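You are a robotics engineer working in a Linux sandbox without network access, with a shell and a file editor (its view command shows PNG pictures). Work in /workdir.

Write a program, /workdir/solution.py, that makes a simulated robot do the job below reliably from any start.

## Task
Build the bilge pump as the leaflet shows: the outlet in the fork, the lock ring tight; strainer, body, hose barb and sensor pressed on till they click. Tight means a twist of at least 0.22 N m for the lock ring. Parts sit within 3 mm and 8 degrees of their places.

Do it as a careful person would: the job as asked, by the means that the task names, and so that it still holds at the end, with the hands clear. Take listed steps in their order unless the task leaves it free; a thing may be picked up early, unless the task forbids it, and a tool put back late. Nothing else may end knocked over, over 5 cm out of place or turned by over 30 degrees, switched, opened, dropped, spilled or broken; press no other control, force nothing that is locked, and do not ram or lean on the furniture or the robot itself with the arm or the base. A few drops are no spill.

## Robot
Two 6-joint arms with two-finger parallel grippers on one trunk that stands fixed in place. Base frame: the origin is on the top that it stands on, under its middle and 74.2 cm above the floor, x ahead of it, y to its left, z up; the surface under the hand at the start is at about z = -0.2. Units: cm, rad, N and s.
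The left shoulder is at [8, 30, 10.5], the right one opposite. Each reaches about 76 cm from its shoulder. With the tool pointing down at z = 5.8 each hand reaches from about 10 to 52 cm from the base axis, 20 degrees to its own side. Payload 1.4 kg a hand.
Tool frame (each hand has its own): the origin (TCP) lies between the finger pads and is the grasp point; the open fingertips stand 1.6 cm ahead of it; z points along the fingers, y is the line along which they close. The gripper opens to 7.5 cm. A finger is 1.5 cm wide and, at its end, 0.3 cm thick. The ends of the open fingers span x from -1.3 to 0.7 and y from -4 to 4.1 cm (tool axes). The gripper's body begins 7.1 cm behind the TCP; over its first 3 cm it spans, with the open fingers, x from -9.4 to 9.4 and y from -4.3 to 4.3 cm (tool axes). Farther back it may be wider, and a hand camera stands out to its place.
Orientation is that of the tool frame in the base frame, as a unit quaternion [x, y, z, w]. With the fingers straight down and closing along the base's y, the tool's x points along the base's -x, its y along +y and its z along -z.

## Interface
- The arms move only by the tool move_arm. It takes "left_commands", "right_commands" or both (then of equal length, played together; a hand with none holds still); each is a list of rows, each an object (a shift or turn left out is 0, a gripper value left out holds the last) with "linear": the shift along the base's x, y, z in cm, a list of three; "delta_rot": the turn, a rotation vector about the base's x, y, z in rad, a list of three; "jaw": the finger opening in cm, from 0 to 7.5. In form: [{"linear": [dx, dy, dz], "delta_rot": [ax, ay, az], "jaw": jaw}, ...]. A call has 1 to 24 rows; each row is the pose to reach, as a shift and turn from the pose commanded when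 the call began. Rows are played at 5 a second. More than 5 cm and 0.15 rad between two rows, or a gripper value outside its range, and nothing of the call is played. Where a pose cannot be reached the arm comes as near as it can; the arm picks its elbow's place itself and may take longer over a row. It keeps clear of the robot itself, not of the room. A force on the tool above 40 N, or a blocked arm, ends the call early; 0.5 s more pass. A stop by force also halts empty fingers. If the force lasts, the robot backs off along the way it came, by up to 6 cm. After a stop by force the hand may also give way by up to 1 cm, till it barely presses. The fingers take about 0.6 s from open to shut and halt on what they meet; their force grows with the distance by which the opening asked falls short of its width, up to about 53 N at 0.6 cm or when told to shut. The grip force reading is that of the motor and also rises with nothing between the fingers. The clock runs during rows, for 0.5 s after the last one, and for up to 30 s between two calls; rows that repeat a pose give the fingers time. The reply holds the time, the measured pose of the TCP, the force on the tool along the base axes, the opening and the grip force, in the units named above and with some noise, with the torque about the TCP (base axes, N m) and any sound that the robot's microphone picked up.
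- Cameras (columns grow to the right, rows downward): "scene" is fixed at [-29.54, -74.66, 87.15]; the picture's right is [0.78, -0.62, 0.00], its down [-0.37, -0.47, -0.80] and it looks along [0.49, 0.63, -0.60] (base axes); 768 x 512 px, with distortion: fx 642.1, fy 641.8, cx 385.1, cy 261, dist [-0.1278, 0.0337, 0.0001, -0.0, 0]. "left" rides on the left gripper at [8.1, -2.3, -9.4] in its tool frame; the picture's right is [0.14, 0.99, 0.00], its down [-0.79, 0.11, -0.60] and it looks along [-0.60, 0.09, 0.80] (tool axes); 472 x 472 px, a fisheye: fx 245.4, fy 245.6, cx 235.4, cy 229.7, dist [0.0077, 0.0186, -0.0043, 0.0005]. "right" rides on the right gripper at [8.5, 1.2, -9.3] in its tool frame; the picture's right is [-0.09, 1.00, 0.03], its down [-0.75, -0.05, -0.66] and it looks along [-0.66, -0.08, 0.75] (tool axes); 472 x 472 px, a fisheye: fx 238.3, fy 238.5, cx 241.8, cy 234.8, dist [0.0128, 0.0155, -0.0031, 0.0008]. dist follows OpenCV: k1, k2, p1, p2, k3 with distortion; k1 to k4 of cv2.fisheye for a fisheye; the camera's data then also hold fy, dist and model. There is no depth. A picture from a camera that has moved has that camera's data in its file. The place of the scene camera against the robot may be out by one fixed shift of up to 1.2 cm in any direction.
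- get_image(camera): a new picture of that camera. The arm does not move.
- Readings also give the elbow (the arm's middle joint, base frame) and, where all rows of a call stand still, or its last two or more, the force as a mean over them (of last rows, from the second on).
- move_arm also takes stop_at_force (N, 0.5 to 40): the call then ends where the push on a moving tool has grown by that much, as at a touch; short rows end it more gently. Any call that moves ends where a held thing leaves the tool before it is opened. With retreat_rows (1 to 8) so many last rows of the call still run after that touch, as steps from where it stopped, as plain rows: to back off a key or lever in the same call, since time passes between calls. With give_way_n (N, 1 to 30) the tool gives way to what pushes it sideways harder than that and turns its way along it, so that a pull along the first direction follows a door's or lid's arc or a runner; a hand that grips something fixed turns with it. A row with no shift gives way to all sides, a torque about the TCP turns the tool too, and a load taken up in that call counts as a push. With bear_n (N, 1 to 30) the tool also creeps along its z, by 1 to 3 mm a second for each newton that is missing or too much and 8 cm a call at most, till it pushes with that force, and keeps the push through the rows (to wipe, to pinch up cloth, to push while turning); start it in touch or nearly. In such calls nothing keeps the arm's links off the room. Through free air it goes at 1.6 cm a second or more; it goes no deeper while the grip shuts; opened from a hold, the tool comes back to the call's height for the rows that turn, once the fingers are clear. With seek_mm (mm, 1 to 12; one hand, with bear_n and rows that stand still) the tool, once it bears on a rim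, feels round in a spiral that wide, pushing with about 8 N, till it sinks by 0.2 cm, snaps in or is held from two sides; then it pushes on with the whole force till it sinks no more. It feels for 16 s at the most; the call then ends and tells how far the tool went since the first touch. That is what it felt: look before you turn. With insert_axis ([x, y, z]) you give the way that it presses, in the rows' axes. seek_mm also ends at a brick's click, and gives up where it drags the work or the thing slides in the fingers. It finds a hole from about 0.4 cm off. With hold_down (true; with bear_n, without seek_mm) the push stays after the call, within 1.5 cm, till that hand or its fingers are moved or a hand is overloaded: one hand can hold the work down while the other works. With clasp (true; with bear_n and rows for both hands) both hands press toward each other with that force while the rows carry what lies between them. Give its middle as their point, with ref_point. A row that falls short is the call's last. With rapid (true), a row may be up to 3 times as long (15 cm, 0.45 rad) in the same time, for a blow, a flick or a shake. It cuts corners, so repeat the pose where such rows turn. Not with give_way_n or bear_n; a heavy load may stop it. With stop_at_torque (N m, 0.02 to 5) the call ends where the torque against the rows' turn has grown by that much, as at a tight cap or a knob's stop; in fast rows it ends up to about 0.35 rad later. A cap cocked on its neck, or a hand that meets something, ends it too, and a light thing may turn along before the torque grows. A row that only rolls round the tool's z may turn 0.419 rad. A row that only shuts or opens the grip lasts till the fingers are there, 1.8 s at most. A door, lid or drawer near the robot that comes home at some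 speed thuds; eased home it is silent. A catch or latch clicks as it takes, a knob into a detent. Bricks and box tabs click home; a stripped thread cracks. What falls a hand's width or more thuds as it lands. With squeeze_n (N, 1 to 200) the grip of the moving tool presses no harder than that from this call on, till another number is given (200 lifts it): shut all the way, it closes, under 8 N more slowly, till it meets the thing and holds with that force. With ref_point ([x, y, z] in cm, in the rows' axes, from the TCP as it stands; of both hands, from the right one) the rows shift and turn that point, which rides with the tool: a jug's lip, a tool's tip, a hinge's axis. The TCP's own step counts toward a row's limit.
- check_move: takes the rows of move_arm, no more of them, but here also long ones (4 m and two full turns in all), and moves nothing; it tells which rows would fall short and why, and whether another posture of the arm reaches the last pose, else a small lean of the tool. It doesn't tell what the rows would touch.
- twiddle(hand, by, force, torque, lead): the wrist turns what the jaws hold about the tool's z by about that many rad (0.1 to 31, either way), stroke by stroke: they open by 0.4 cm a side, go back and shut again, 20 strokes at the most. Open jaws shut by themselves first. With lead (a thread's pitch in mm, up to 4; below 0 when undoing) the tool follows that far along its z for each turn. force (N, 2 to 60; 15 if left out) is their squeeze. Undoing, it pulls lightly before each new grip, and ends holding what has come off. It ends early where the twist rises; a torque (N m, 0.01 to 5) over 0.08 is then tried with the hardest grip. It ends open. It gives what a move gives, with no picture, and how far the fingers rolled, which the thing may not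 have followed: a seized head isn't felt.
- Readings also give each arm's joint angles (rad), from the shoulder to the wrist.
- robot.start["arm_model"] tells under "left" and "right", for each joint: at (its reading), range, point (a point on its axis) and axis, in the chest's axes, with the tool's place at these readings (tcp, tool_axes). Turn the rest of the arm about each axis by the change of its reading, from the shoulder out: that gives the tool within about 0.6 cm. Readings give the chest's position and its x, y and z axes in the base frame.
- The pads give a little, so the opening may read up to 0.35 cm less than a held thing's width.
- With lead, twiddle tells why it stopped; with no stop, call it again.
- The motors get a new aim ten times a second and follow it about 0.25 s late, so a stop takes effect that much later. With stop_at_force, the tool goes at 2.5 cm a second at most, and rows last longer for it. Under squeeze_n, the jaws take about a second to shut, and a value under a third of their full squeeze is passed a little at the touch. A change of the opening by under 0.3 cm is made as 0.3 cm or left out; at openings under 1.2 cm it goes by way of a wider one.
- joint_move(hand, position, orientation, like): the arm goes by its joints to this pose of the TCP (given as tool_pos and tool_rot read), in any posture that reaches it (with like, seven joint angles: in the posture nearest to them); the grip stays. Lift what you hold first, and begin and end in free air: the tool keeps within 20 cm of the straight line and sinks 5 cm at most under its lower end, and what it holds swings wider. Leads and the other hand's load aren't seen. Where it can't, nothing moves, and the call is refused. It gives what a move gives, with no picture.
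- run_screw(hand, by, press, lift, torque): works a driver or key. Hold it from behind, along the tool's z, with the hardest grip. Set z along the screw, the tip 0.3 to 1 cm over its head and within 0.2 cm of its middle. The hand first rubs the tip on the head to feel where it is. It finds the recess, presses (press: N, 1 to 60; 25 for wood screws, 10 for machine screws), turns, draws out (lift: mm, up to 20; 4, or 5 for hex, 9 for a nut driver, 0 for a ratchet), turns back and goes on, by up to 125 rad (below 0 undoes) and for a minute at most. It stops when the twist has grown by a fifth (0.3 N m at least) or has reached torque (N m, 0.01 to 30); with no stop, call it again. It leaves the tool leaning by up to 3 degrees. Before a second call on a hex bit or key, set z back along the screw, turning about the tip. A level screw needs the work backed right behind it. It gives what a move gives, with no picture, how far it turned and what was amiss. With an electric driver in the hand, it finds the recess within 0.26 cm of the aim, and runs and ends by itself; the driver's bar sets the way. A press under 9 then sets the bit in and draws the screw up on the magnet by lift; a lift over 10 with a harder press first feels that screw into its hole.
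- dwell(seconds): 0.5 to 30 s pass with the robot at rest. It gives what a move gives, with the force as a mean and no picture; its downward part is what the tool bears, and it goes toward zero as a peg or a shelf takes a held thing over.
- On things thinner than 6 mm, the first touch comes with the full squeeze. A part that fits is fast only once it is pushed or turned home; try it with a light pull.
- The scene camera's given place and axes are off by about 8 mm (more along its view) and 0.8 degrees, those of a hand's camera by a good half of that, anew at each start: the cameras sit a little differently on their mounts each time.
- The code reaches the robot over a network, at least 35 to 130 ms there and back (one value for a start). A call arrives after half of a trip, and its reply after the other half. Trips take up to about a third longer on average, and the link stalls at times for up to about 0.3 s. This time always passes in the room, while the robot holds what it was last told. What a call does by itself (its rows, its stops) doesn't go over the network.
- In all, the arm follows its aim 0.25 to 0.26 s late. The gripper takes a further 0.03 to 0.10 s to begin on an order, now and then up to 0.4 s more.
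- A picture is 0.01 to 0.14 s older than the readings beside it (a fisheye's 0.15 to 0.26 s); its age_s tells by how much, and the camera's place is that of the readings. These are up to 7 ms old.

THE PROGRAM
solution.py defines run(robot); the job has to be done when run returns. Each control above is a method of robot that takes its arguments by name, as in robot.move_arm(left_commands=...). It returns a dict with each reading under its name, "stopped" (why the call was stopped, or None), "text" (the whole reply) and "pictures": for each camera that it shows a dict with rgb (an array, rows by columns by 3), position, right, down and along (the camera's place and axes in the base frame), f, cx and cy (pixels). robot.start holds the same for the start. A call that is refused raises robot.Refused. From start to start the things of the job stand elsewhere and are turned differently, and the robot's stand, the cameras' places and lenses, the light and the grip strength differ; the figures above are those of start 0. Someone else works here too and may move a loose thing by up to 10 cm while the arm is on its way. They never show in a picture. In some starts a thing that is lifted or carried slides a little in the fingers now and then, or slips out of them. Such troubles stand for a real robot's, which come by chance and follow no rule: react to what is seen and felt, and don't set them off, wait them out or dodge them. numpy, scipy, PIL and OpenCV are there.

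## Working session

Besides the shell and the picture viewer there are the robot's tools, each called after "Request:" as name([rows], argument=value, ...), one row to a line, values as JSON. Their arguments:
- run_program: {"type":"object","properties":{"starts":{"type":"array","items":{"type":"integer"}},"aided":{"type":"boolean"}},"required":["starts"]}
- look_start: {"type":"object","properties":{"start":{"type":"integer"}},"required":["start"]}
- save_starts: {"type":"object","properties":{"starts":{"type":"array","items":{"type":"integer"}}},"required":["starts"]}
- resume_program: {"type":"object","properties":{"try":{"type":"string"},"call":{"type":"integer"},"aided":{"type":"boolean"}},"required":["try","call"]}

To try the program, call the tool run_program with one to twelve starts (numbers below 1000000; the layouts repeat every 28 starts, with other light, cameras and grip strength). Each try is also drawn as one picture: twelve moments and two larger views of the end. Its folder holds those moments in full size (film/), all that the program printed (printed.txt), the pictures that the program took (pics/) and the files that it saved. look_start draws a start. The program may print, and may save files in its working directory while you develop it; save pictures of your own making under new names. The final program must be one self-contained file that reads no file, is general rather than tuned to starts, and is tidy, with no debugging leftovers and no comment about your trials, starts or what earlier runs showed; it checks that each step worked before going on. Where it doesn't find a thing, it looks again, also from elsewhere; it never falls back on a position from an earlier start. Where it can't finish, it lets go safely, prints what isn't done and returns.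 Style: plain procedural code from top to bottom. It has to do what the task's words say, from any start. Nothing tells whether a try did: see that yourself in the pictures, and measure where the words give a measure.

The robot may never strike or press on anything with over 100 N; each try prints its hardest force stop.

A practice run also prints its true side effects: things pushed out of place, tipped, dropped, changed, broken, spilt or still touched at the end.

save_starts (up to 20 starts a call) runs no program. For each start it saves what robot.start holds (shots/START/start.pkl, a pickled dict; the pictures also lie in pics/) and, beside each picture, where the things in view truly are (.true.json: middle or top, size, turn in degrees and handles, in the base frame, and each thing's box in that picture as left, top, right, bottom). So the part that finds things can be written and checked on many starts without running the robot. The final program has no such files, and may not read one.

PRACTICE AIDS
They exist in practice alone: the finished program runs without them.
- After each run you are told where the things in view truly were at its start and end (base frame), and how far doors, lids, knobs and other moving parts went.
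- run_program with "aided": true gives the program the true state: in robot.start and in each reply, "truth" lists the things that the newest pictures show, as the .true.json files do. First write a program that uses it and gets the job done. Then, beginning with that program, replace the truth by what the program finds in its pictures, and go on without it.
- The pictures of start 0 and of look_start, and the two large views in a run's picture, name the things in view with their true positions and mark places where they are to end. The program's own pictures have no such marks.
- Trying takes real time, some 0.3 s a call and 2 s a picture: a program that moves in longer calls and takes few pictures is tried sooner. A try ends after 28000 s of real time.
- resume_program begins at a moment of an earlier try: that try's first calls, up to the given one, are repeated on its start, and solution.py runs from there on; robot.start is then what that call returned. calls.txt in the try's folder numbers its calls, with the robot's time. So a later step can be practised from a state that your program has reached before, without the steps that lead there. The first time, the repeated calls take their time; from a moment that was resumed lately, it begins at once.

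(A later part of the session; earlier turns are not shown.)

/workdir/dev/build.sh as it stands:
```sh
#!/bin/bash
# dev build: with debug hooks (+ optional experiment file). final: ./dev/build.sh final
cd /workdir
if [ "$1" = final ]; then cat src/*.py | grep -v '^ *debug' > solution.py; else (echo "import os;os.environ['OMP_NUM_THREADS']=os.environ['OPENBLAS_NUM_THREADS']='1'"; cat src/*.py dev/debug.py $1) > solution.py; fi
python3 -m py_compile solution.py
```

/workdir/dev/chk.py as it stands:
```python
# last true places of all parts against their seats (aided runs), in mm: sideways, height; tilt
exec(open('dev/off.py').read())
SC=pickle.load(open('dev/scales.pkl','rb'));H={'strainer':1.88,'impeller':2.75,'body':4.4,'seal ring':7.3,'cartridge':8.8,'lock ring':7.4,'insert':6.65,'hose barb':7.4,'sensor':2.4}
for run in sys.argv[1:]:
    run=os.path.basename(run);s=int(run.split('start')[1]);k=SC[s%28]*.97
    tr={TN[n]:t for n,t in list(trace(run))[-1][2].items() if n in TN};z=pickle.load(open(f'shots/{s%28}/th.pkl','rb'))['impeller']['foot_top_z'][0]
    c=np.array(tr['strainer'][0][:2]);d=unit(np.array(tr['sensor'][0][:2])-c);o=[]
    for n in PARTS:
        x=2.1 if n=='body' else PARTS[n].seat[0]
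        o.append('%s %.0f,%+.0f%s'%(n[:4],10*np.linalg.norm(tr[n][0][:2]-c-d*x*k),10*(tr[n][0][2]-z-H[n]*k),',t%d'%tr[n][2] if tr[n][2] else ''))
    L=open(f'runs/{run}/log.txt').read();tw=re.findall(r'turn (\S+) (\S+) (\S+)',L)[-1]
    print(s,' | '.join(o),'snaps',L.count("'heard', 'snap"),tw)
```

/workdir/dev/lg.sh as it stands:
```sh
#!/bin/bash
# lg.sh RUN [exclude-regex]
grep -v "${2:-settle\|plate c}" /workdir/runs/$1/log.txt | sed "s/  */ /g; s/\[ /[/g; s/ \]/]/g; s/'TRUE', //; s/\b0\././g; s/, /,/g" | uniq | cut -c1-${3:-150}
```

Request:
run_program(starts=[151,152,179,180,207,208,163,164,165,166,167,168], aided=true)

```text
start 151: the program ran to its end; ended at 634 s after 499 calls; force stops 0; side effects: none; picture: runs/038_start151/film.png
truly, at the start (base frame, cm): impeller middle [30.1, 63.2, 1.0], turned -178.0 degrees; seal ring middle [40.8, 9.3, 0.1], turned -155.0 degrees; motor cartridge middle [21.0, 5.2, 2.8], turned -138.0 degrees; non-return insert middle [30.1, -4.8, 0.9], turned 74.0 degrees; strainer base middle [35.8, 51.8, 1.0], turned -54.0 degrees; pump body middle [12.1, 49.0, 2.6], turned -55.0 degrees; lock ring middle [21.7, 16.1, 0.7], turned -84.0 degrees; water level sensor middle [44.4, 40.7, 1.5], turned 131.0 degrees; red plug middle [34.1, -24.0, 0.6], turned -90.0 degrees; blue plug middle [32.2, -34.0, 0.6], turned -87.0 degrees; red lead middle [24.7, -16.5, 0.1]; leaflet middle [63.5, 34.1, 13.0], turned -81.0 degrees; red plug middle [36.1, -6.4, 0.6], turned -66.0 degrees
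truly, at the end (base frame, cm): motor cartridge middle [33.1, 32.9, 8.0], turned -80.0 degrees; strainer base middle [33.1, 32.8, 1.6], turned -23.0 degrees; pump body middle [33.1, 30.9, 3.9], turned -89.0 degrees; lock ring middle [33.1, 32.8, 6.7], turned 144.0 degrees; hose barb middle [33.2, 27.6, 6.7], turned 12.0 degrees; water level sensor middle [33.5, 21.2, 2.1], turned 92.0 degrees; blue plug middle [32.2, -34.0, 0.6], turned -87.0 degrees; red plug middle [34.1, -24.0, 0.6], turned -90.0 degrees; red lead middle [24.7, -16.5, 0.1]; leaflet middle [63.5, 34.1, 13.0], turned -81.0 degrees
The sensor: there is no room for the hand
The pump is built.

start 152: the program ran to its end; ended at 681 s after 504 calls; force stops 0; side effects: none; picture: runs/038_start152/film.png
truly, at the start (base frame, cm): impeller middle [14.7, 11.5, 0.4], turned -78.0 degrees; seal ring middle [14.9, 28.8, -0.5], turned -94.0 degrees; motor cartridge middle [11.6, 3.0, 2.2], turned 25.0 degrees; non-return insert middle [32.9, -17.5, 0.3], turned -89.0 degrees; strainer base middle [20.1, -9.7, 0.4], turned 84.0 degrees; pump body middle [29.2, 18.1, 2.0], turned 50.0 degrees; lock ring middle [48.9, -20.7, 0.2], turned -138.0 degrees; water level sensor middle [23.9, -19.1, 0.9], turned -135.0 degrees; red plug middle [27.3, -40.1, 0.0], turned -45.0 degrees; leaflet middle [54.1, 11.7, 13.1], turned -78.0 degrees; red plug middle [34.2, -48.3, 0.0], turned -77.0 degrees; red lead middle [21.1, -47.4, -0.5]; blue plug middle [30.6, -55.2, 0.0], turned -126.0 degrees
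truly, at the end (base frame, cm): motor cartridge middle [26.2, 4.8, 7.5], turned -1.0 degrees; strainer base middle [26.2, 4.8, 1.0], turned 118.0 degrees; pump body middle [26.3, 2.8, 3.4], turned -85.0 degrees; lock ring middle [26.2, 4.8, 6.2], turned -71.0 degrees; hose barb middle [26.6, -0.4, 6.2], turned -26.0 degrees; water level sensor middle [27.2, -6.9, 1.5], turned -85.0 degrees; red lead middle [21.1, -47.4, -0.5]; red plug middle [27.3, -40.1, 0.0], turned -45.0 degrees; blue plug middle [30.6, -55.2, 0.0], turned -126.0 degrees; red plug middle [34.2, -48.3, 0.0], turned -77.0 degrees
The pump is built.

start 179: the program ran to its end; ended at 680 s after 550 calls; force stops 0; side effects: none; picture: runs/038_start179/film.png
truly, at the start (base frame, cm): impeller middle [30.1, 63.2, 1.0], turned -178.0 degrees; seal ring middle [40.8, 9.3, 0.1], turned -155.0 degrees; motor cartridge middle [21.0, 5.2, 2.8], turned -138.0 degrees; non-return insert middle [30.1, -4.8, 0.9], turned 74.0 degrees; strainer base middle [35.8, 51.8, 1.0], turned -54.0 degrees; pump body middle [12.1, 49.0, 2.6], turned -55.0 degrees; lock ring middle [21.7, 16.1, 0.7], turned -84.0 degrees; hose barb middle [20.1, 27.0, 1.2], turned 110.0 degrees; water level sensor middle [44.4, 40.7, 1.5], turned 131.0 degrees; red plug middle [34.1, -24.0, 0.6], turned -90.0 degrees; blue plug middle [32.2, -34.0, 0.6], turned -87.0 degrees; red lead middle [24.7, -16.5, 0.1]; leaflet middle [63.5, 34.1, 13.0], turned -81.0 degrees; red plug middle [36.1, -6.4, 0.6], turned -66.0 degrees
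truly, at the end (base frame, cm): motor cartridge middle [33.0, 32.9, 8.0], turned -80.0 degrees; strainer base middle [33.1, 32.8, 1.6], turned -24.0 degrees; pump body middle [33.1, 30.9, 3.9], turned -89.0 degrees; lock ring middle [33.1, 32.8, 6.7], turned 146.0 degrees; hose barb middle [33.2, 27.6, 6.7], turned -65.0 degrees; water level sensor middle [33.5, 21.2, 2.1], turned 92.0 degrees; blue plug middle [32.2, -34.0, 0.6], turned -87.0 degrees; red plug middle [34.1, -24.0, 0.6], turned -90.0 degrees; red lead middle [24.7, -16.5, 0.1]; leaflet middle [63.5, 34.1, 13.0], turned -81.0 degrees
The pump is built.

start 180: the program ran to its end; ended at 719 s after 584 calls; force stops 0; side effects: none; picture: runs/038_start180/film.png
truly, at the start (base frame, cm): impeller middle [14.7, 11.5, 0.4], turned -78.0 degrees; seal ring middle [14.9, 28.8, -0.5], turned -94.0 degrees; motor cartridge middle [11.6, 3.0, 2.2], turned 25.0 degrees; non-return insert middle [32.9, -17.5, 0.3], turned -89.0 degrees; strainer base middle [20.1, -9.7, 0.4], turned 84.0 degrees; pump body middle [29.2, 18.1, 2.0], turned 50.0 degrees; lock ring middle [48.9, -20.7, 0.2], turned -138.0 degrees; water level sensor middle [23.9, -19.1, 0.9], turned -135.0 degrees; red plug middle [27.3, -40.1, 0.0], turned -45.0 degrees; leaflet middle [54.1, 11.7, 13.1], turned -78.0 degrees; red plug middle [34.2, -48.3, 0.0], turned -77.0 degrees; red lead middle [21.1, -47.4, -0.5]; blue plug middle [30.6, -55.2, 0.0], turned -126.0 degrees
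truly, at the end (base frame, cm): motor cartridge middle [26.2, 4.8, 7.5], turned -2.0 degrees; strainer base middle [26.2, 4.8, 1.0], turned 119.0 degrees; pump body middle [26.3, 2.8, 3.4], turned -86.0 degrees; lock ring middle [26.2, 4.8, 6.2], turned -69.0 degrees; hose barb middle [26.6, -0.4, 6.2], turned -32.0 degrees; water level sensor middle [27.2, -6.9, 1.5], turned -85.0 degrees; red lead middle [21.1, -47.4, -0.5]; red plug middle [27.3, -40.1, 0.0], turned -45.0 degrees; blue plug middle [30.6, -55.2, 0.0], turned -126.0 degrees; red plug middle [34.2, -48.3, 0.0], turned -77.0 degrees
The body: stopped in row 5 (left hand): the held thing left the tool; the commanded pose is now the measured one
The seal ring: it is not held as it should be
The hose barb: it has slid in the fingers
The pump is built.

start 207: the program ran to its end; ended at 628 s after 491 calls; force stops 0; side effects: none; picture: runs/038_start207/film.png
truly, at the start (base frame, cm): impeller middle [30.1, 63.2, 1.0], turned -178.0 degrees; seal ring middle [40.8, 9.3, 0.1], turned -155.0 degrees; motor cartridge middle [21.0, 5.2, 2.8], turned -138.0 degrees; non-return insert middle [30.1, -4.8, 0.9], turned 74.0 degrees; strainer base middle [35.8, 51.8, 1.0], turned -54.0 degrees; pump body middle [12.1, 49.0, 2.6], turned -55.0 degrees; lock ring middle [21.7, 16.1, 0.7], turned -84.0 degrees; hose barb middle [20.1, 27.0, 1.2], turned 110.0 degrees; water level sensor middle [44.4, 40.7, 1.5], turned 131.0 degrees; red plug middle [34.1, -24.0, 0.6], turned -90.0 degrees; blue plug middle [32.2, -34.0, 0.6], turned -87.0 degrees; red lead middle [24.7, -16.5, 0.1]; leaflet middle [63.5, 34.1, 13.0], turned -81.0 degrees; red plug middle [36.1, -6.4, 0.6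], turned -66.0 degrees
truly, at the end (base frame, cm): motor cartridge middle [33.1, 32.8, 8.0], turned -79.0 degrees; strainer base middle [33.1, 32.8, 1.6], turned -55.0 degrees; pump body middle [33.1, 30.9, 3.9], turned -89.0 degrees; lock ring middle [33.1, 32.8, 6.7], turned 129.0 degrees; hose barb middle [33.2, 27.6, 6.7], turned 47.0 degrees; water level sensor middle [33.5, 21.2, 2.1], turned 92.0 degrees; blue plug middle [32.2, -34.0, 0.6], turned -87.0 degrees; red plug middle [34.1, -24.0, 0.6], turned -90.0 degrees; red lead middle [24.7, -16.5, 0.1]; leaflet middle [63.5, 34.1, 13.0], turned -81.0 degrees
The strainer: it is no longer where it was
The strainer: it has moved
The pump is built.

start 208: the program ran to its end; ended at 692 s after 510 calls; force stops 0; side effects: none; picture: runs/038_start208/film.png
truly, at the start (base frame, cm): impeller middle [14.7, 11.5, 0.4], turned -78.0 degrees; seal ring middle [14.9, 28.8, -0.5], turned -94.0 degrees; motor cartridge middle [11.6, 3.0, 2.2], turned 25.0 degrees; non-return insert middle [32.9, -17.5, 0.3], turned -89.0 degrees; strainer base middle [20.1, -9.7, 0.4], turned 84.0 degrees; pump body middle [29.2, 18.1, 2.0], turned 50.0 degrees; lock ring middle [48.9, -20.7, 0.2], turned -138.0 degrees; hose barb middle [15.0, -21.4, 0.6], turned -135.0 degrees; water level sensor middle [23.9, -19.1, 0.9], turned -135.0 degrees; red plug middle [27.3, -40.1, 0.0], turned -45.0 degrees; leaflet middle [54.1, 11.7, 13.1], turned -78.0 degrees; red plug middle [34.2, -48.3, 0.0], turned -77.0 degrees; red lead middle [21.1, -47.4, -0.5]; blue plug middle [30.6, -55.2, 0.0], turned -126.0 degrees
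truly, at the end (base frame, cm): motor cartridge middle [26.2, 4.8, 7.5], turned 30.0 degrees; strainer base middle [26.2, 4.8, 1.0], turned 104.0 degrees; pump body middle [26.3, 2.8, 3.4], turned -86.0 degrees; lock ring middle [26.2, 4.8, 6.2], turned -41.0 degrees; hose barb middle [26.6, -0.4, 6.2], turned -56.0 degrees; water level sensor middle [27.2, -6.9, 1.5], turned -84.0 degrees; red lead middle [21.1, -47.4, -0.5]; red plug middle [27.3, -40.1, 0.0], turned -45.0 degrees; blue plug middle [30.6, -55.2, 0.0], turned -126.0 degrees; red plug middle [34.2, -48.3, 0.0], turned -77.0 degrees
The pump is built.

start 163: the program ran to its end; ended at 643 s after 507 calls; force stops 0; side effects: none; picture: runs/038_start163/film.png
truly, at the start (base frame, cm): impeller middle [40.4, -26.1, 0.7], turned 7.0 degrees; seal ring middle [31.7, 18.8, -0.2], turned 113.0 degrees; motor cartridge middle [33.7, -20.0, 2.5], turned 154.0 degrees; non-return insert middle [49.5, -9.5, 0.6], turned -140.0 degrees; strainer base middle [43.5, -17.3, 0.7], turned -51.0 degrees; pump body middle [16.3, 4.2, 2.3], turned -67.0 degrees; lock ring middle [43.2, 0.4, 0.5], turned -38.0 degrees; hose barb middle [22.2, -13.8, 0.9], turned 57.0 degrees; water level sensor middle [29.0, 30.4, 1.2], turned 151.0 degrees; red plug middle [32.4, -39.6, 0.3], turned -100.0 degrees; red plug middle [35.3, -47.8, 0.3], turned -88.0 degrees; red lead middle [23.3, -43.9, -0.2]; blue plug middle [41.0, -58.2, 0.3], turned -65.0 degrees; leaflet middle [61.9, 4.2, 13.2], turned -86.0 degrees
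truly, at the end (base frame, cm): motor cartridge middle [31.2, 3.7, 7.7], turned -174.0 degrees; strainer base middle [31.2, 3.7, 1.3], turned -19.0 degrees; pump body middle [31.4, 1.7, 3.6], turned -86.0 degrees; lock ring middle [31.2, 3.7, 6.4], turned -24.0 degrees; hose barb middle [31.6, -1.5, 6.4], turned 46.0 degrees; water level sensor middle [32.2, -7.9, 1.8], turned 95.0 degrees; red lead middle [23.3, -43.9, -0.2]; red plug middle [32.4, -39.6, 0.3], turned -100.0 degrees; red plug middle [35.3, -47.8, 0.3], turned -88.0 degrees; blue plug middle [41.0, -58.2, 0.3], turned -65.0 degrees
The pump is built.

start 164: the program ran to its end; ended at 652 s after 515 calls; force stops 0; side effects: none; picture: runs/038_start164/film.png
truly, at the start (base frame, cm): impeller middle [41.4, -21.3, 1.0], turned -4.0 degrees; seal ring middle [39.8, 3.0, 0.0], turned 94.0 degrees; motor cartridge middle [29.6, -24.1, 2.9], turned -80.0 degrees; non-return insert middle [19.2, -19.8, 0.9], turned 91.0 degrees; strainer base middle [26.9, 28.2, 1.0], turned -74.0 degrees; pump body middle [20.1, 5.4, 2.7], turned 166.0 degrees; lock ring middle [43.6, 23.5, 0.7], turned 175.0 degrees; hose barb middle [25.3, -19.4, 1.2], turned -91.0 degrees; water level sensor middle [28.3, 12.4, 1.5], turned 149.0 degrees; red plug middle [31.6, -43.6, 0.6], turned -82.0 degrees; red plug middle [32.8, -47.4, 0.6], turned -33.0 degrees; red lead middle [23.5, -50.2, 0.0]; leaflet middle [60.5, 4.8, 13.9], turned -86.0 degrees; blue plug middle [32.2, -62.8, 0.5], turned -103.0 degrees
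truly, at the end (base frame, cm): motor cartridge middle [30.1, 1.4, 8.4], turned -82.0 degrees; strainer base middle [30.1, 1.4, 1.6], turned -159.0 degrees; pump body middle [30.2, -0.7, 4.1], turned -87.0 degrees; lock ring middle [30.1, 1.4, 7.0], turned -52.0 degrees; hose barb middle [30.4, -4.1, 7.0], turned -101.0 degrees; water level sensor middle [31.0, -10.8, 2.1], turned 94.0 degrees; red lead middle [23.5, -50.2, 0.0]; red plug middle [31.6, -43.6, 0.6], turned -82.0 degrees; red plug middle [32.8, -47.4, 0.6], turned -33.0 degrees; blue plug middle [32.2, -62.8, 0.5], turned -103.0 degrees
The pump is built.

start 165: the program ran to its end; ended at 613 s after 499 calls; force stops 0; side effects: none; picture: runs/038_start165/film.png
truly, at the start (base frame, cm): impeller middle [26.6, -25.3, 1.0], turned -28.0 degrees; seal ring middle [18.8, -1.6, 0.1], turned 30.0 degrees; motor cartridge middle [18.3, -21.1, 2.9], turned 143.0 degrees; non-return insert middle [41.6, -10.1, 0.9], turned 28.0 degrees; strainer base middle [40.5, -3.7, 1.0], turned 53.0 degrees; pump body middle [37.9, 11.5, 2.7], turned -105.0 degrees; lock ring middle [38.9, -27.4, 0.8], turned 80.0 degrees; hose barb middle [26.5, -33.3, 1.2], turned 109.0 degrees; water level sensor middle [30.1, 22.6, 1.5], turned -20.0 degrees; red plug middle [30.8, -43.4, 0.6], turned -70.0 degrees; leaflet middle [62.9, -6.2, 13.8], turned -91.0 degrees; red lead middle [17.7, -52.3, 0.1]; red plug middle [25.3, -59.8, 0.6], turned -90.0 degrees; blue plug middle [32.8, -63.6, 0.6], turned -46.0 degrees
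truly, at the end (base frame, cm): motor cartridge middle [31.3, -1.7, 8.3], turned -179.0 degrees; strainer base middle [31.3, -1.8, 1.6], turned 63.0 degrees; pump body middle [31.2, -3.8, 4.0], turned -94.0 degrees; lock ring middle [31.3, -1.8, 6.9], turned -14.0 degrees; hose barb middle [31.0, -7.1, 6.9], turned -95.0 degrees; water level sensor middle [30.6, -13.8, 2.1], turned -93.0 degrees; red plug middle [30.8, -43.4, 0.6], turned -70.0 degrees; red lead middle [17.7, -52.3, 0.1]; red plug middle [25.3, -59.8, 0.6], turned -90.0 degrees; blue plug middle [32.8, -63.6, 0.6], turned -46.0 degrees
The pump is built.

start 166: the program ran to its end; ended at 695 s after 558 calls; force stops 1, the hardest at 40 N; side effects: none; picture: runs/038_start166/film.png
truly, at the start (base frame, cm): impeller middle [20.7, 17.8, 1.1], turned -52.0 degrees; seal ring middle [48.4, 5.5, 0.1], turned 143.0 degrees; motor cartridge middle [27.2, -7.6, 3.0], turned -130.0 degrees; non-return insert middle [43.7, -4.2, 1.0], turned -163.0 degrees; strainer base middle [40.9, -19.3, 1.1], turned -89.0 degrees; pump body middle [39.6, 16.7, 2.8], turned 134.0 degrees; lock ring middle [28.8, 17.2, 0.8], turned -24.0 degrees; hose barb middle [33.5, -26.2, 1.3], turned -53.0 degrees; water level sensor middle [42.0, -9.6, 1.6], turned -173.0 degrees; red plug middle [33.2, -39.3, 0.7], turned -96.0 degrees; red lead middle [22.6, -45.2, 0.1]; red plug middle [33.3, -52.5, 0.7], turned -88.0 degrees; blue plug middle [35.8, -62.9, 0.6], turned -89.0 degrees; leaflet middle [67.7, 1.9, 12.7], turned -91.0 degrees
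truly, at the end (base frame, cm): motor cartridge middle [34.6, 5.7, 8.5], turned -132.0 degrees; strainer base middle [34.6, 5.7, 1.7], turned -104.0 degrees; pump body middle [34.5, 3.7, 4.2], turned -91.0 degrees; lock ring middle [34.6, 5.7, 7.1], turned -154.0 degrees; hose barb middle [34.5, 0.2, 7.1], turned 26.0 degrees; water level sensor middle [34.5, -6.5, 2.2], turned 90.0 degrees; red lead middle [22.6, -45.2, 0.1]; red plug middle [33.3, -52.5, 0.7], turned -88.0 degrees; red plug middle [33.2, -39.3, 0.7], turned -96.0 degrees; blue plug middle [35.8, -62.9, 0.6], turned -89.0 degrees
The impeller: stopped in row 2 (left hand): the force on the tool passed its limit at 40 N (the readings are from after the stop); the commanded pose is now the measured one
The pump is built.

start 167: the program ran to its end; ended at 649 s after 501 calls; force stops 0; side effects: none; picture: runs/038_start167/film.png
truly, at the start (base frame, cm): impeller middle [19.4, 3.7, 1.2], turned -40.0 degrees; seal ring middle [29.9, 28.0, 0.2], turned -70.0 degrees; motor cartridge middle [15.2, -23.7, 3.2], turned 44.0 degrees; non-return insert middle [40.0, 0.9, 1.1], turned 113.0 degrees; strainer base middle [43.1, 30.6, 1.2], turned 142.0 degrees; pump body middle [15.8, 42.8, 3.0], turned -153.0 degrees; lock ring middle [19.3, 23.3, 0.9], turned 51.0 degrees; hose barb middle [43.3, -14.7, 1.4], turned -54.0 degrees; water level sensor middle [41.7, 7.7, 1.7], turned 8.0 degrees; red plug middle [39.3, -23.9, 0.7], turned -77.0 degrees; red lead middle [25.0, -32.3, 0.2]; blue plug middle [39.5, -44.7, 0.7], turned -29.0 degrees; red plug middle [30.0, -44.0, 0.7], turned -94.0 degrees; leaflet middle [63.9, 11.7, 13.5], turned -87.0 degrees
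truly, at the end (base frame, cm): motor cartridge middle [30.8, 15.5, 8.9], turned -17.0 degrees; strainer base middle [30.8, 15.5, 1.9], turned 84.0 degrees; pump body middle [30.9, 13.4, 4.4], turned -88.0 degrees; lock ring middle [30.8, 15.5, 7.4], turned -26.0 degrees; hose barb middle [31.0, 9.8, 7.5], turned 18.0 degrees; water level sensor middle [31.5, 2.8, 2.4], turned 93.0 degrees; red plug middle [30.0, -44.0, 0.7], turned -94.0 degrees; red lead middle [25.0, -32.3, 0.2]; blue plug middle [39.5, -44.7, 0.7], turned -29.0 degrees; red plug middle [39.3, -23.9, 0.7], turned -77.0 degrees
The pump is built.

start 168: the program ran to its end; ended at 735 s after 562 calls; force stops 0; side effects: none; picture: runs/038_start168/film.png
truly, at the start (base frame, cm): impeller middle [19.5, 14.2, 1.0], turned 77.0 degrees; seal ring middle [29.8, 26.7, 0.1], turned 150.0 degrees; motor cartridge middle [22.8, -1.3, 2.9], turned -131.0 degrees; strainer base middle [41.6, 6.8, 1.0], turned -159.0 degrees; pump body middle [43.1, 16.0, 2.7], turned -157.0 degrees; lock ring middle [34.4, -4.9, 0.8], turned -129.0 degrees; hose barb middle [41.1, -1.5, 1.2], turned -86.0 degrees; water level sensor middle [18.1, -13.6, 1.5], turned 69.0 degrees; red plug middle [36.3, -27.3, 0.6], turned -114.0 degrees; red plug middle [37.1, -33.2, 0.6], turned -84.0 degrees; red lead middle [26.4, -29.2, 0.1]; blue plug middle [39.9, -48.7, 0.6], turned -111.0 degrees; leaflet middle [63.6, 11.4, 13.5], turned -88.0 degrees
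truly, at the end (base frame, cm): motor cartridge middle [30.6, 17.3, 8.3], turned -166.0 degrees; strainer base middle [30.7, 17.3, 1.6], turned 175.0 degrees; pump body middle [30.8, 15.3, 4.0], turned -87.0 degrees; lock ring middle [30.7, 17.3, 6.9], turned 159.0 degrees; hose barb middle [31.0, 11.9, 6.9], turned -13.0 degrees; water level sensor middle [31.6, 5.3, 2.1], turned 95.0 degrees; blue plug middle [39.9, -48.7, 0.6], turned -111.0 degrees; red lead middle [26.4, -29.2, 0.1]; red plug middle [37.1, -33.2, 0.6], turned -84.0 degrees; red plug middle [36.3, -27.3, 0.6], turned -114.0 degrees
The body: it is no longer where it was
The cartridge: stopped in row 5 (left hand): the held thing left the tool; the commanded pose is now the measured one
The pump is built.
```

```bash
cd /workdir; OMP_NUM_THREADS=1 python3 dev/chk.py $(cd runs; ls -d 038_*) 2>&1 | cut -c1-260; grep -n "=====\|SETBACK" runs/038_start166/log.txt | cut -c1-140
```

```text
151 stra 0,+0 | impe 0,-1 | body 1,-0 | seal 0,-0 | cart 1,-0 | lock 0,+0 | inse 2,-0 | hose 1,+0 | sens 1,+1 snaps 4 ('10.799', '0.501', '0.5')
152 stra 0,+0 | impe 0,+0 | body 1,+1 | seal 0,+1 | cart 0,+1 | lock 0,+1 | inse 1,-0 | hose 1,+1 | sens 0,+1 snaps 4 ('12.697', '0.619', '0.63')
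163 stra 0,+1 | impe 0,+1 | body 1,+0 | seal 0,+0 | cart 0,+1 | lock 0,+0 | inse 1,+0 | hose 1,+0 | sens 0,+1 snaps 4 ('12.305', '0.547', '0.57')
164 stra 0,-0 | impe 0,-1 | body 1,+0 | seal 1,-0 | cart 0,+0 | lock 0,-0 | inse 1,-1 | hose 1,-0 | sens 0,-0 snaps 4 ('14.072', '0.524', '0.48')
165 stra 0,-0 | impe 0,-0 | body 0,-0 | seal 1,+0 | cart 1,+1 | lock 0,+0 | inse 1,-1 | hose 1,+0 | sens 0,+0 snaps 4 ('15.577', '0.69', '0.63')
166 stra 0,-0 | impe 0,-1,t1 | body 1,-0 | seal 0,-1 | cart 0,-0 | lock 0,-1 | inse 1,-1 | hose 1,-1 | sens 1,-1 snaps 4 ('13.286', '0.551', '0.73')
167 stra 0,+1 | impe 0,+0 | body 0,+0 | seal 0,+0 | cart 0,+1 | lock 0,+0 | inse 0,-0 | hose 1,+1 | sens 0,+1 snaps 4 ('12.501', '0.514', '0.61')
168 stra 0,-0 | impe 0,-0 | body 1,-0 | seal 0,+0 | cart 1,+1 | lock 0,+0 | inse 1,-1 | hose 1,+0 | sens 0,+0 snaps 4 ('14.53', '0.72', '0.61')
179 stra 0,+0 | impe 0,-1 | body 1,-0 | seal 1,-0 | cart 1,-0 | lock 0,+0 | inse 1,-0 | hose 1,+0 | sens 1,+1 snaps 4 ('10.734', '0.527', '0.64')
180 stra 0,+0 | impe 0,+0 | body 1,+1 | seal 0,+1 | cart 0,+1 | lock 0,+1 | inse 1,-0 | hose 1,+1 | sens 0,+1 snaps 4 ('12.435', '0.646', '0.63')
207 stra 0,+0 | impe 1,-1 | body 1,-0 | seal 1,-0 | cart 0,-0 | lock 0,+0 | inse 1,-0 | hose 1,+0 | sens 1,+1 snaps 4 ('10.799', '0.569', '0.6')
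208 stra 0,+0 | impe 0,+0 | body 1,+1 | seal 0,+1 | cart 0,+1 | lock 0,+1 | inse 1,-0 | hose 1,+1 | sens 0,+1 snaps 4 ('12.435', '0.597', '0.74')
2:63 ===== strainer right 0.561 [ 42.086 -19.188   0.001] None
31:103 ===== impeller left 0.401 [21.572 17.821 -0.078] None
66:136 SETBACK impeller stopped in row 2 (left hand): the force on the tool passed its limit at 40 N (the readings are from after the stop);
74:151 ===== impeller left 0.532 [35.318  6.186  1.353] None
93:173 ===== body left 0.919 [41.778 15.399 -0.009] None
133:220 ===== seal ring left 1.725 [49.553  5.844 -0.08 ] None
156:271 ===== cartridge left 0.634 [28.193 -7.577  0.081] None
186:308 ===== lock ring left 1.257 [29.651 17.186 -0.068] None
298:481 ===== insert right 0.864 [44.809 -4.01  -0.082] None
324:517 ===== hose barb right 0.423 [ 33.467 -24.498   1.794] (array([ 20.   , -13.887]), 1.795)
340:570 ===== hose barb left 3.111 [ 20.    -13.887   1.851] (array([32.4  , 19.633]), 0.3000000000000001)
353:604 ===== hose barb left 0.698 [32.4   19.633  0.004] None
400:657 ===== sensor right 0.908 [43.092 -9.505  0.02 ] None
```

```bash
cd /workdir && dev/lg.sh 038_start166 | awk '/===== impeller/{p=1} /===== body/{p=0} p' | head -90
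```

```text
103 ===== impeller left .401 [21.572 17.821 -.078] None
107 #8 part impeller c0.83 e0.79 n96 [.07 .139 -.087] -.233 .001
110 #9 part impeller c0.85 e0.78 n110 [-.085 .056 -.045] -.18 .004
116 gripped impeller 1.18 1.313 59.3 ([20.8,17.9,1.1],[-.2,2.4],-52.0,0)
120 #10 held impeller c0.70 e0.71 n87 [-.016 .046 .061 -.003 -.007 .] 1.18 
120 offset [-.066 .198 3.106] ([34.6,5.8,5.8],[4.5,7.1],-52.0,1)
121 #12 held impeller c0.70 e0.70 n88 [-.058 .068 .149 -.007 -.015 .] 1.18 
121 offset [-.123 -.196 2.123] ([34.3,5.9,4.8],[3.5,6.1],-52.0,1)
129 gap [-.187 .162 1.556] .1 ([34.3,5.9,4.3],[3.0,5.7],-52.0,2)
130 gap [-.065 .053 1.615] 3.6 ([34.4,5.8,4.3],[3.0,5.6],-52.0,1)
130 stir 1.3
132 gap [.26 -.09 1.348] 1.6 ([34.6,5.7,4.1],[2.8,5.4],-52.0,1)
133 gap [.279 -.089 1.293] 5.9 ([34.6,5.7,4.1],[2.8,5.4],-52.0,1)
134 gap [.281 -.032 1.172] 11.2 ([34.6,5.7,4.1],[2.7,5.4],-52.0,1)
135 gap [.208 .023 .462] 13.5 ([34.6,5.7,3.4],[2.0,4.7],-52.0,2)
136 >> [('stopped','stopped in row 2 (left hand): the force on the tool passed its limit at 40 N (the readings are from after the stop); the commanded
136 SETBACK impeller stopped in row 2 (left hand): the force on the tool passed its limit at 40 N (the readings are from after the stop); the commande
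137 gap [-.015 .014 .103] -10.9 ([34.6,5.7,2.6],[1.2,3.9],-52.0,2)
137 gap [-.015 .014 -.09] -10.9 ([34.6,5.7,2.6],[1.2,3.9],-52.0,2)
138 gap [.088 -.04 -.312] 7.0 ([34.6,5.7,2.6],[1.2,3.9],-52.0,2)
139 gap [-.044 .024 -.089] -3.3 ([34.6,5.7,2.6],[1.2,3.9],-52.0,2)
151 CHECKPOINT 116 impeller cpu 20
151 ===== impeller left .532 [35.318 6.186 1.353] None
155 find_aim [.002 .005 -.012 .013 -.001 -.001]
157 #14 part impeller c0.74 e0.47 n30 [.923 -1.078 -.96] .281 .001
157 #15 part impeller c0.43 e0.58 n37 [.145 -.127 -.004] 1.192 .029
160 #16 part impeller c0.13 e0.28 n24 [.08 -.183 -1.234] .022 .0
160 #17 part impeller c0.72 e0.61 n95 [-.083 .059 .147] 1.377 .016
165 gripped impeller 1.25 1.305 58.5 ([34.6,5.7,2.6],[1.2,3.9],-51.0,1)
166 gap [-.025 .003 .092] -10.5 ([34.6,5.7,2.6],[1.2,3.9],-51.0,1)
166 gap [-.025 .003 .132] -10.5 ([34.6,5.7,2.6],[1.2,3.9],-51.0,1)
167 gap [-.04 -.013 -.089] 6.2 ([34.6,5.7,2.6],[1.2,3.9],-51.0,1)
168 gap [-.076 .033 -.151] 13.1 ([34.6,5.7,2.5],[1.2,3.9],-51.0,1)
168 gap [.043 -.017 .049] -2.2 ([34.6,5.7,2.5],[1.2,3.9],-51.0,1)
172 #18 seated impeller c0.74 e0.68 n90 [.04 .05 -.066 . . -.] ([34.6,5.7,2.5],[1.2,3.9],-51.0,1)
173 CHECKPOINT 140 body cpu 22
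```

```bash
cd /workdir && dev/build.sh final && python3 dev/unused.py; grep -n "debug\|truth" solution.py | head; wc solution.py; cp solution.py tmp/final_039.py
```

```text
map_clutter {'total'}
unused run
lines 1817 longest 134 over120 30 False False
 1817 11954 89754 solution.py
```

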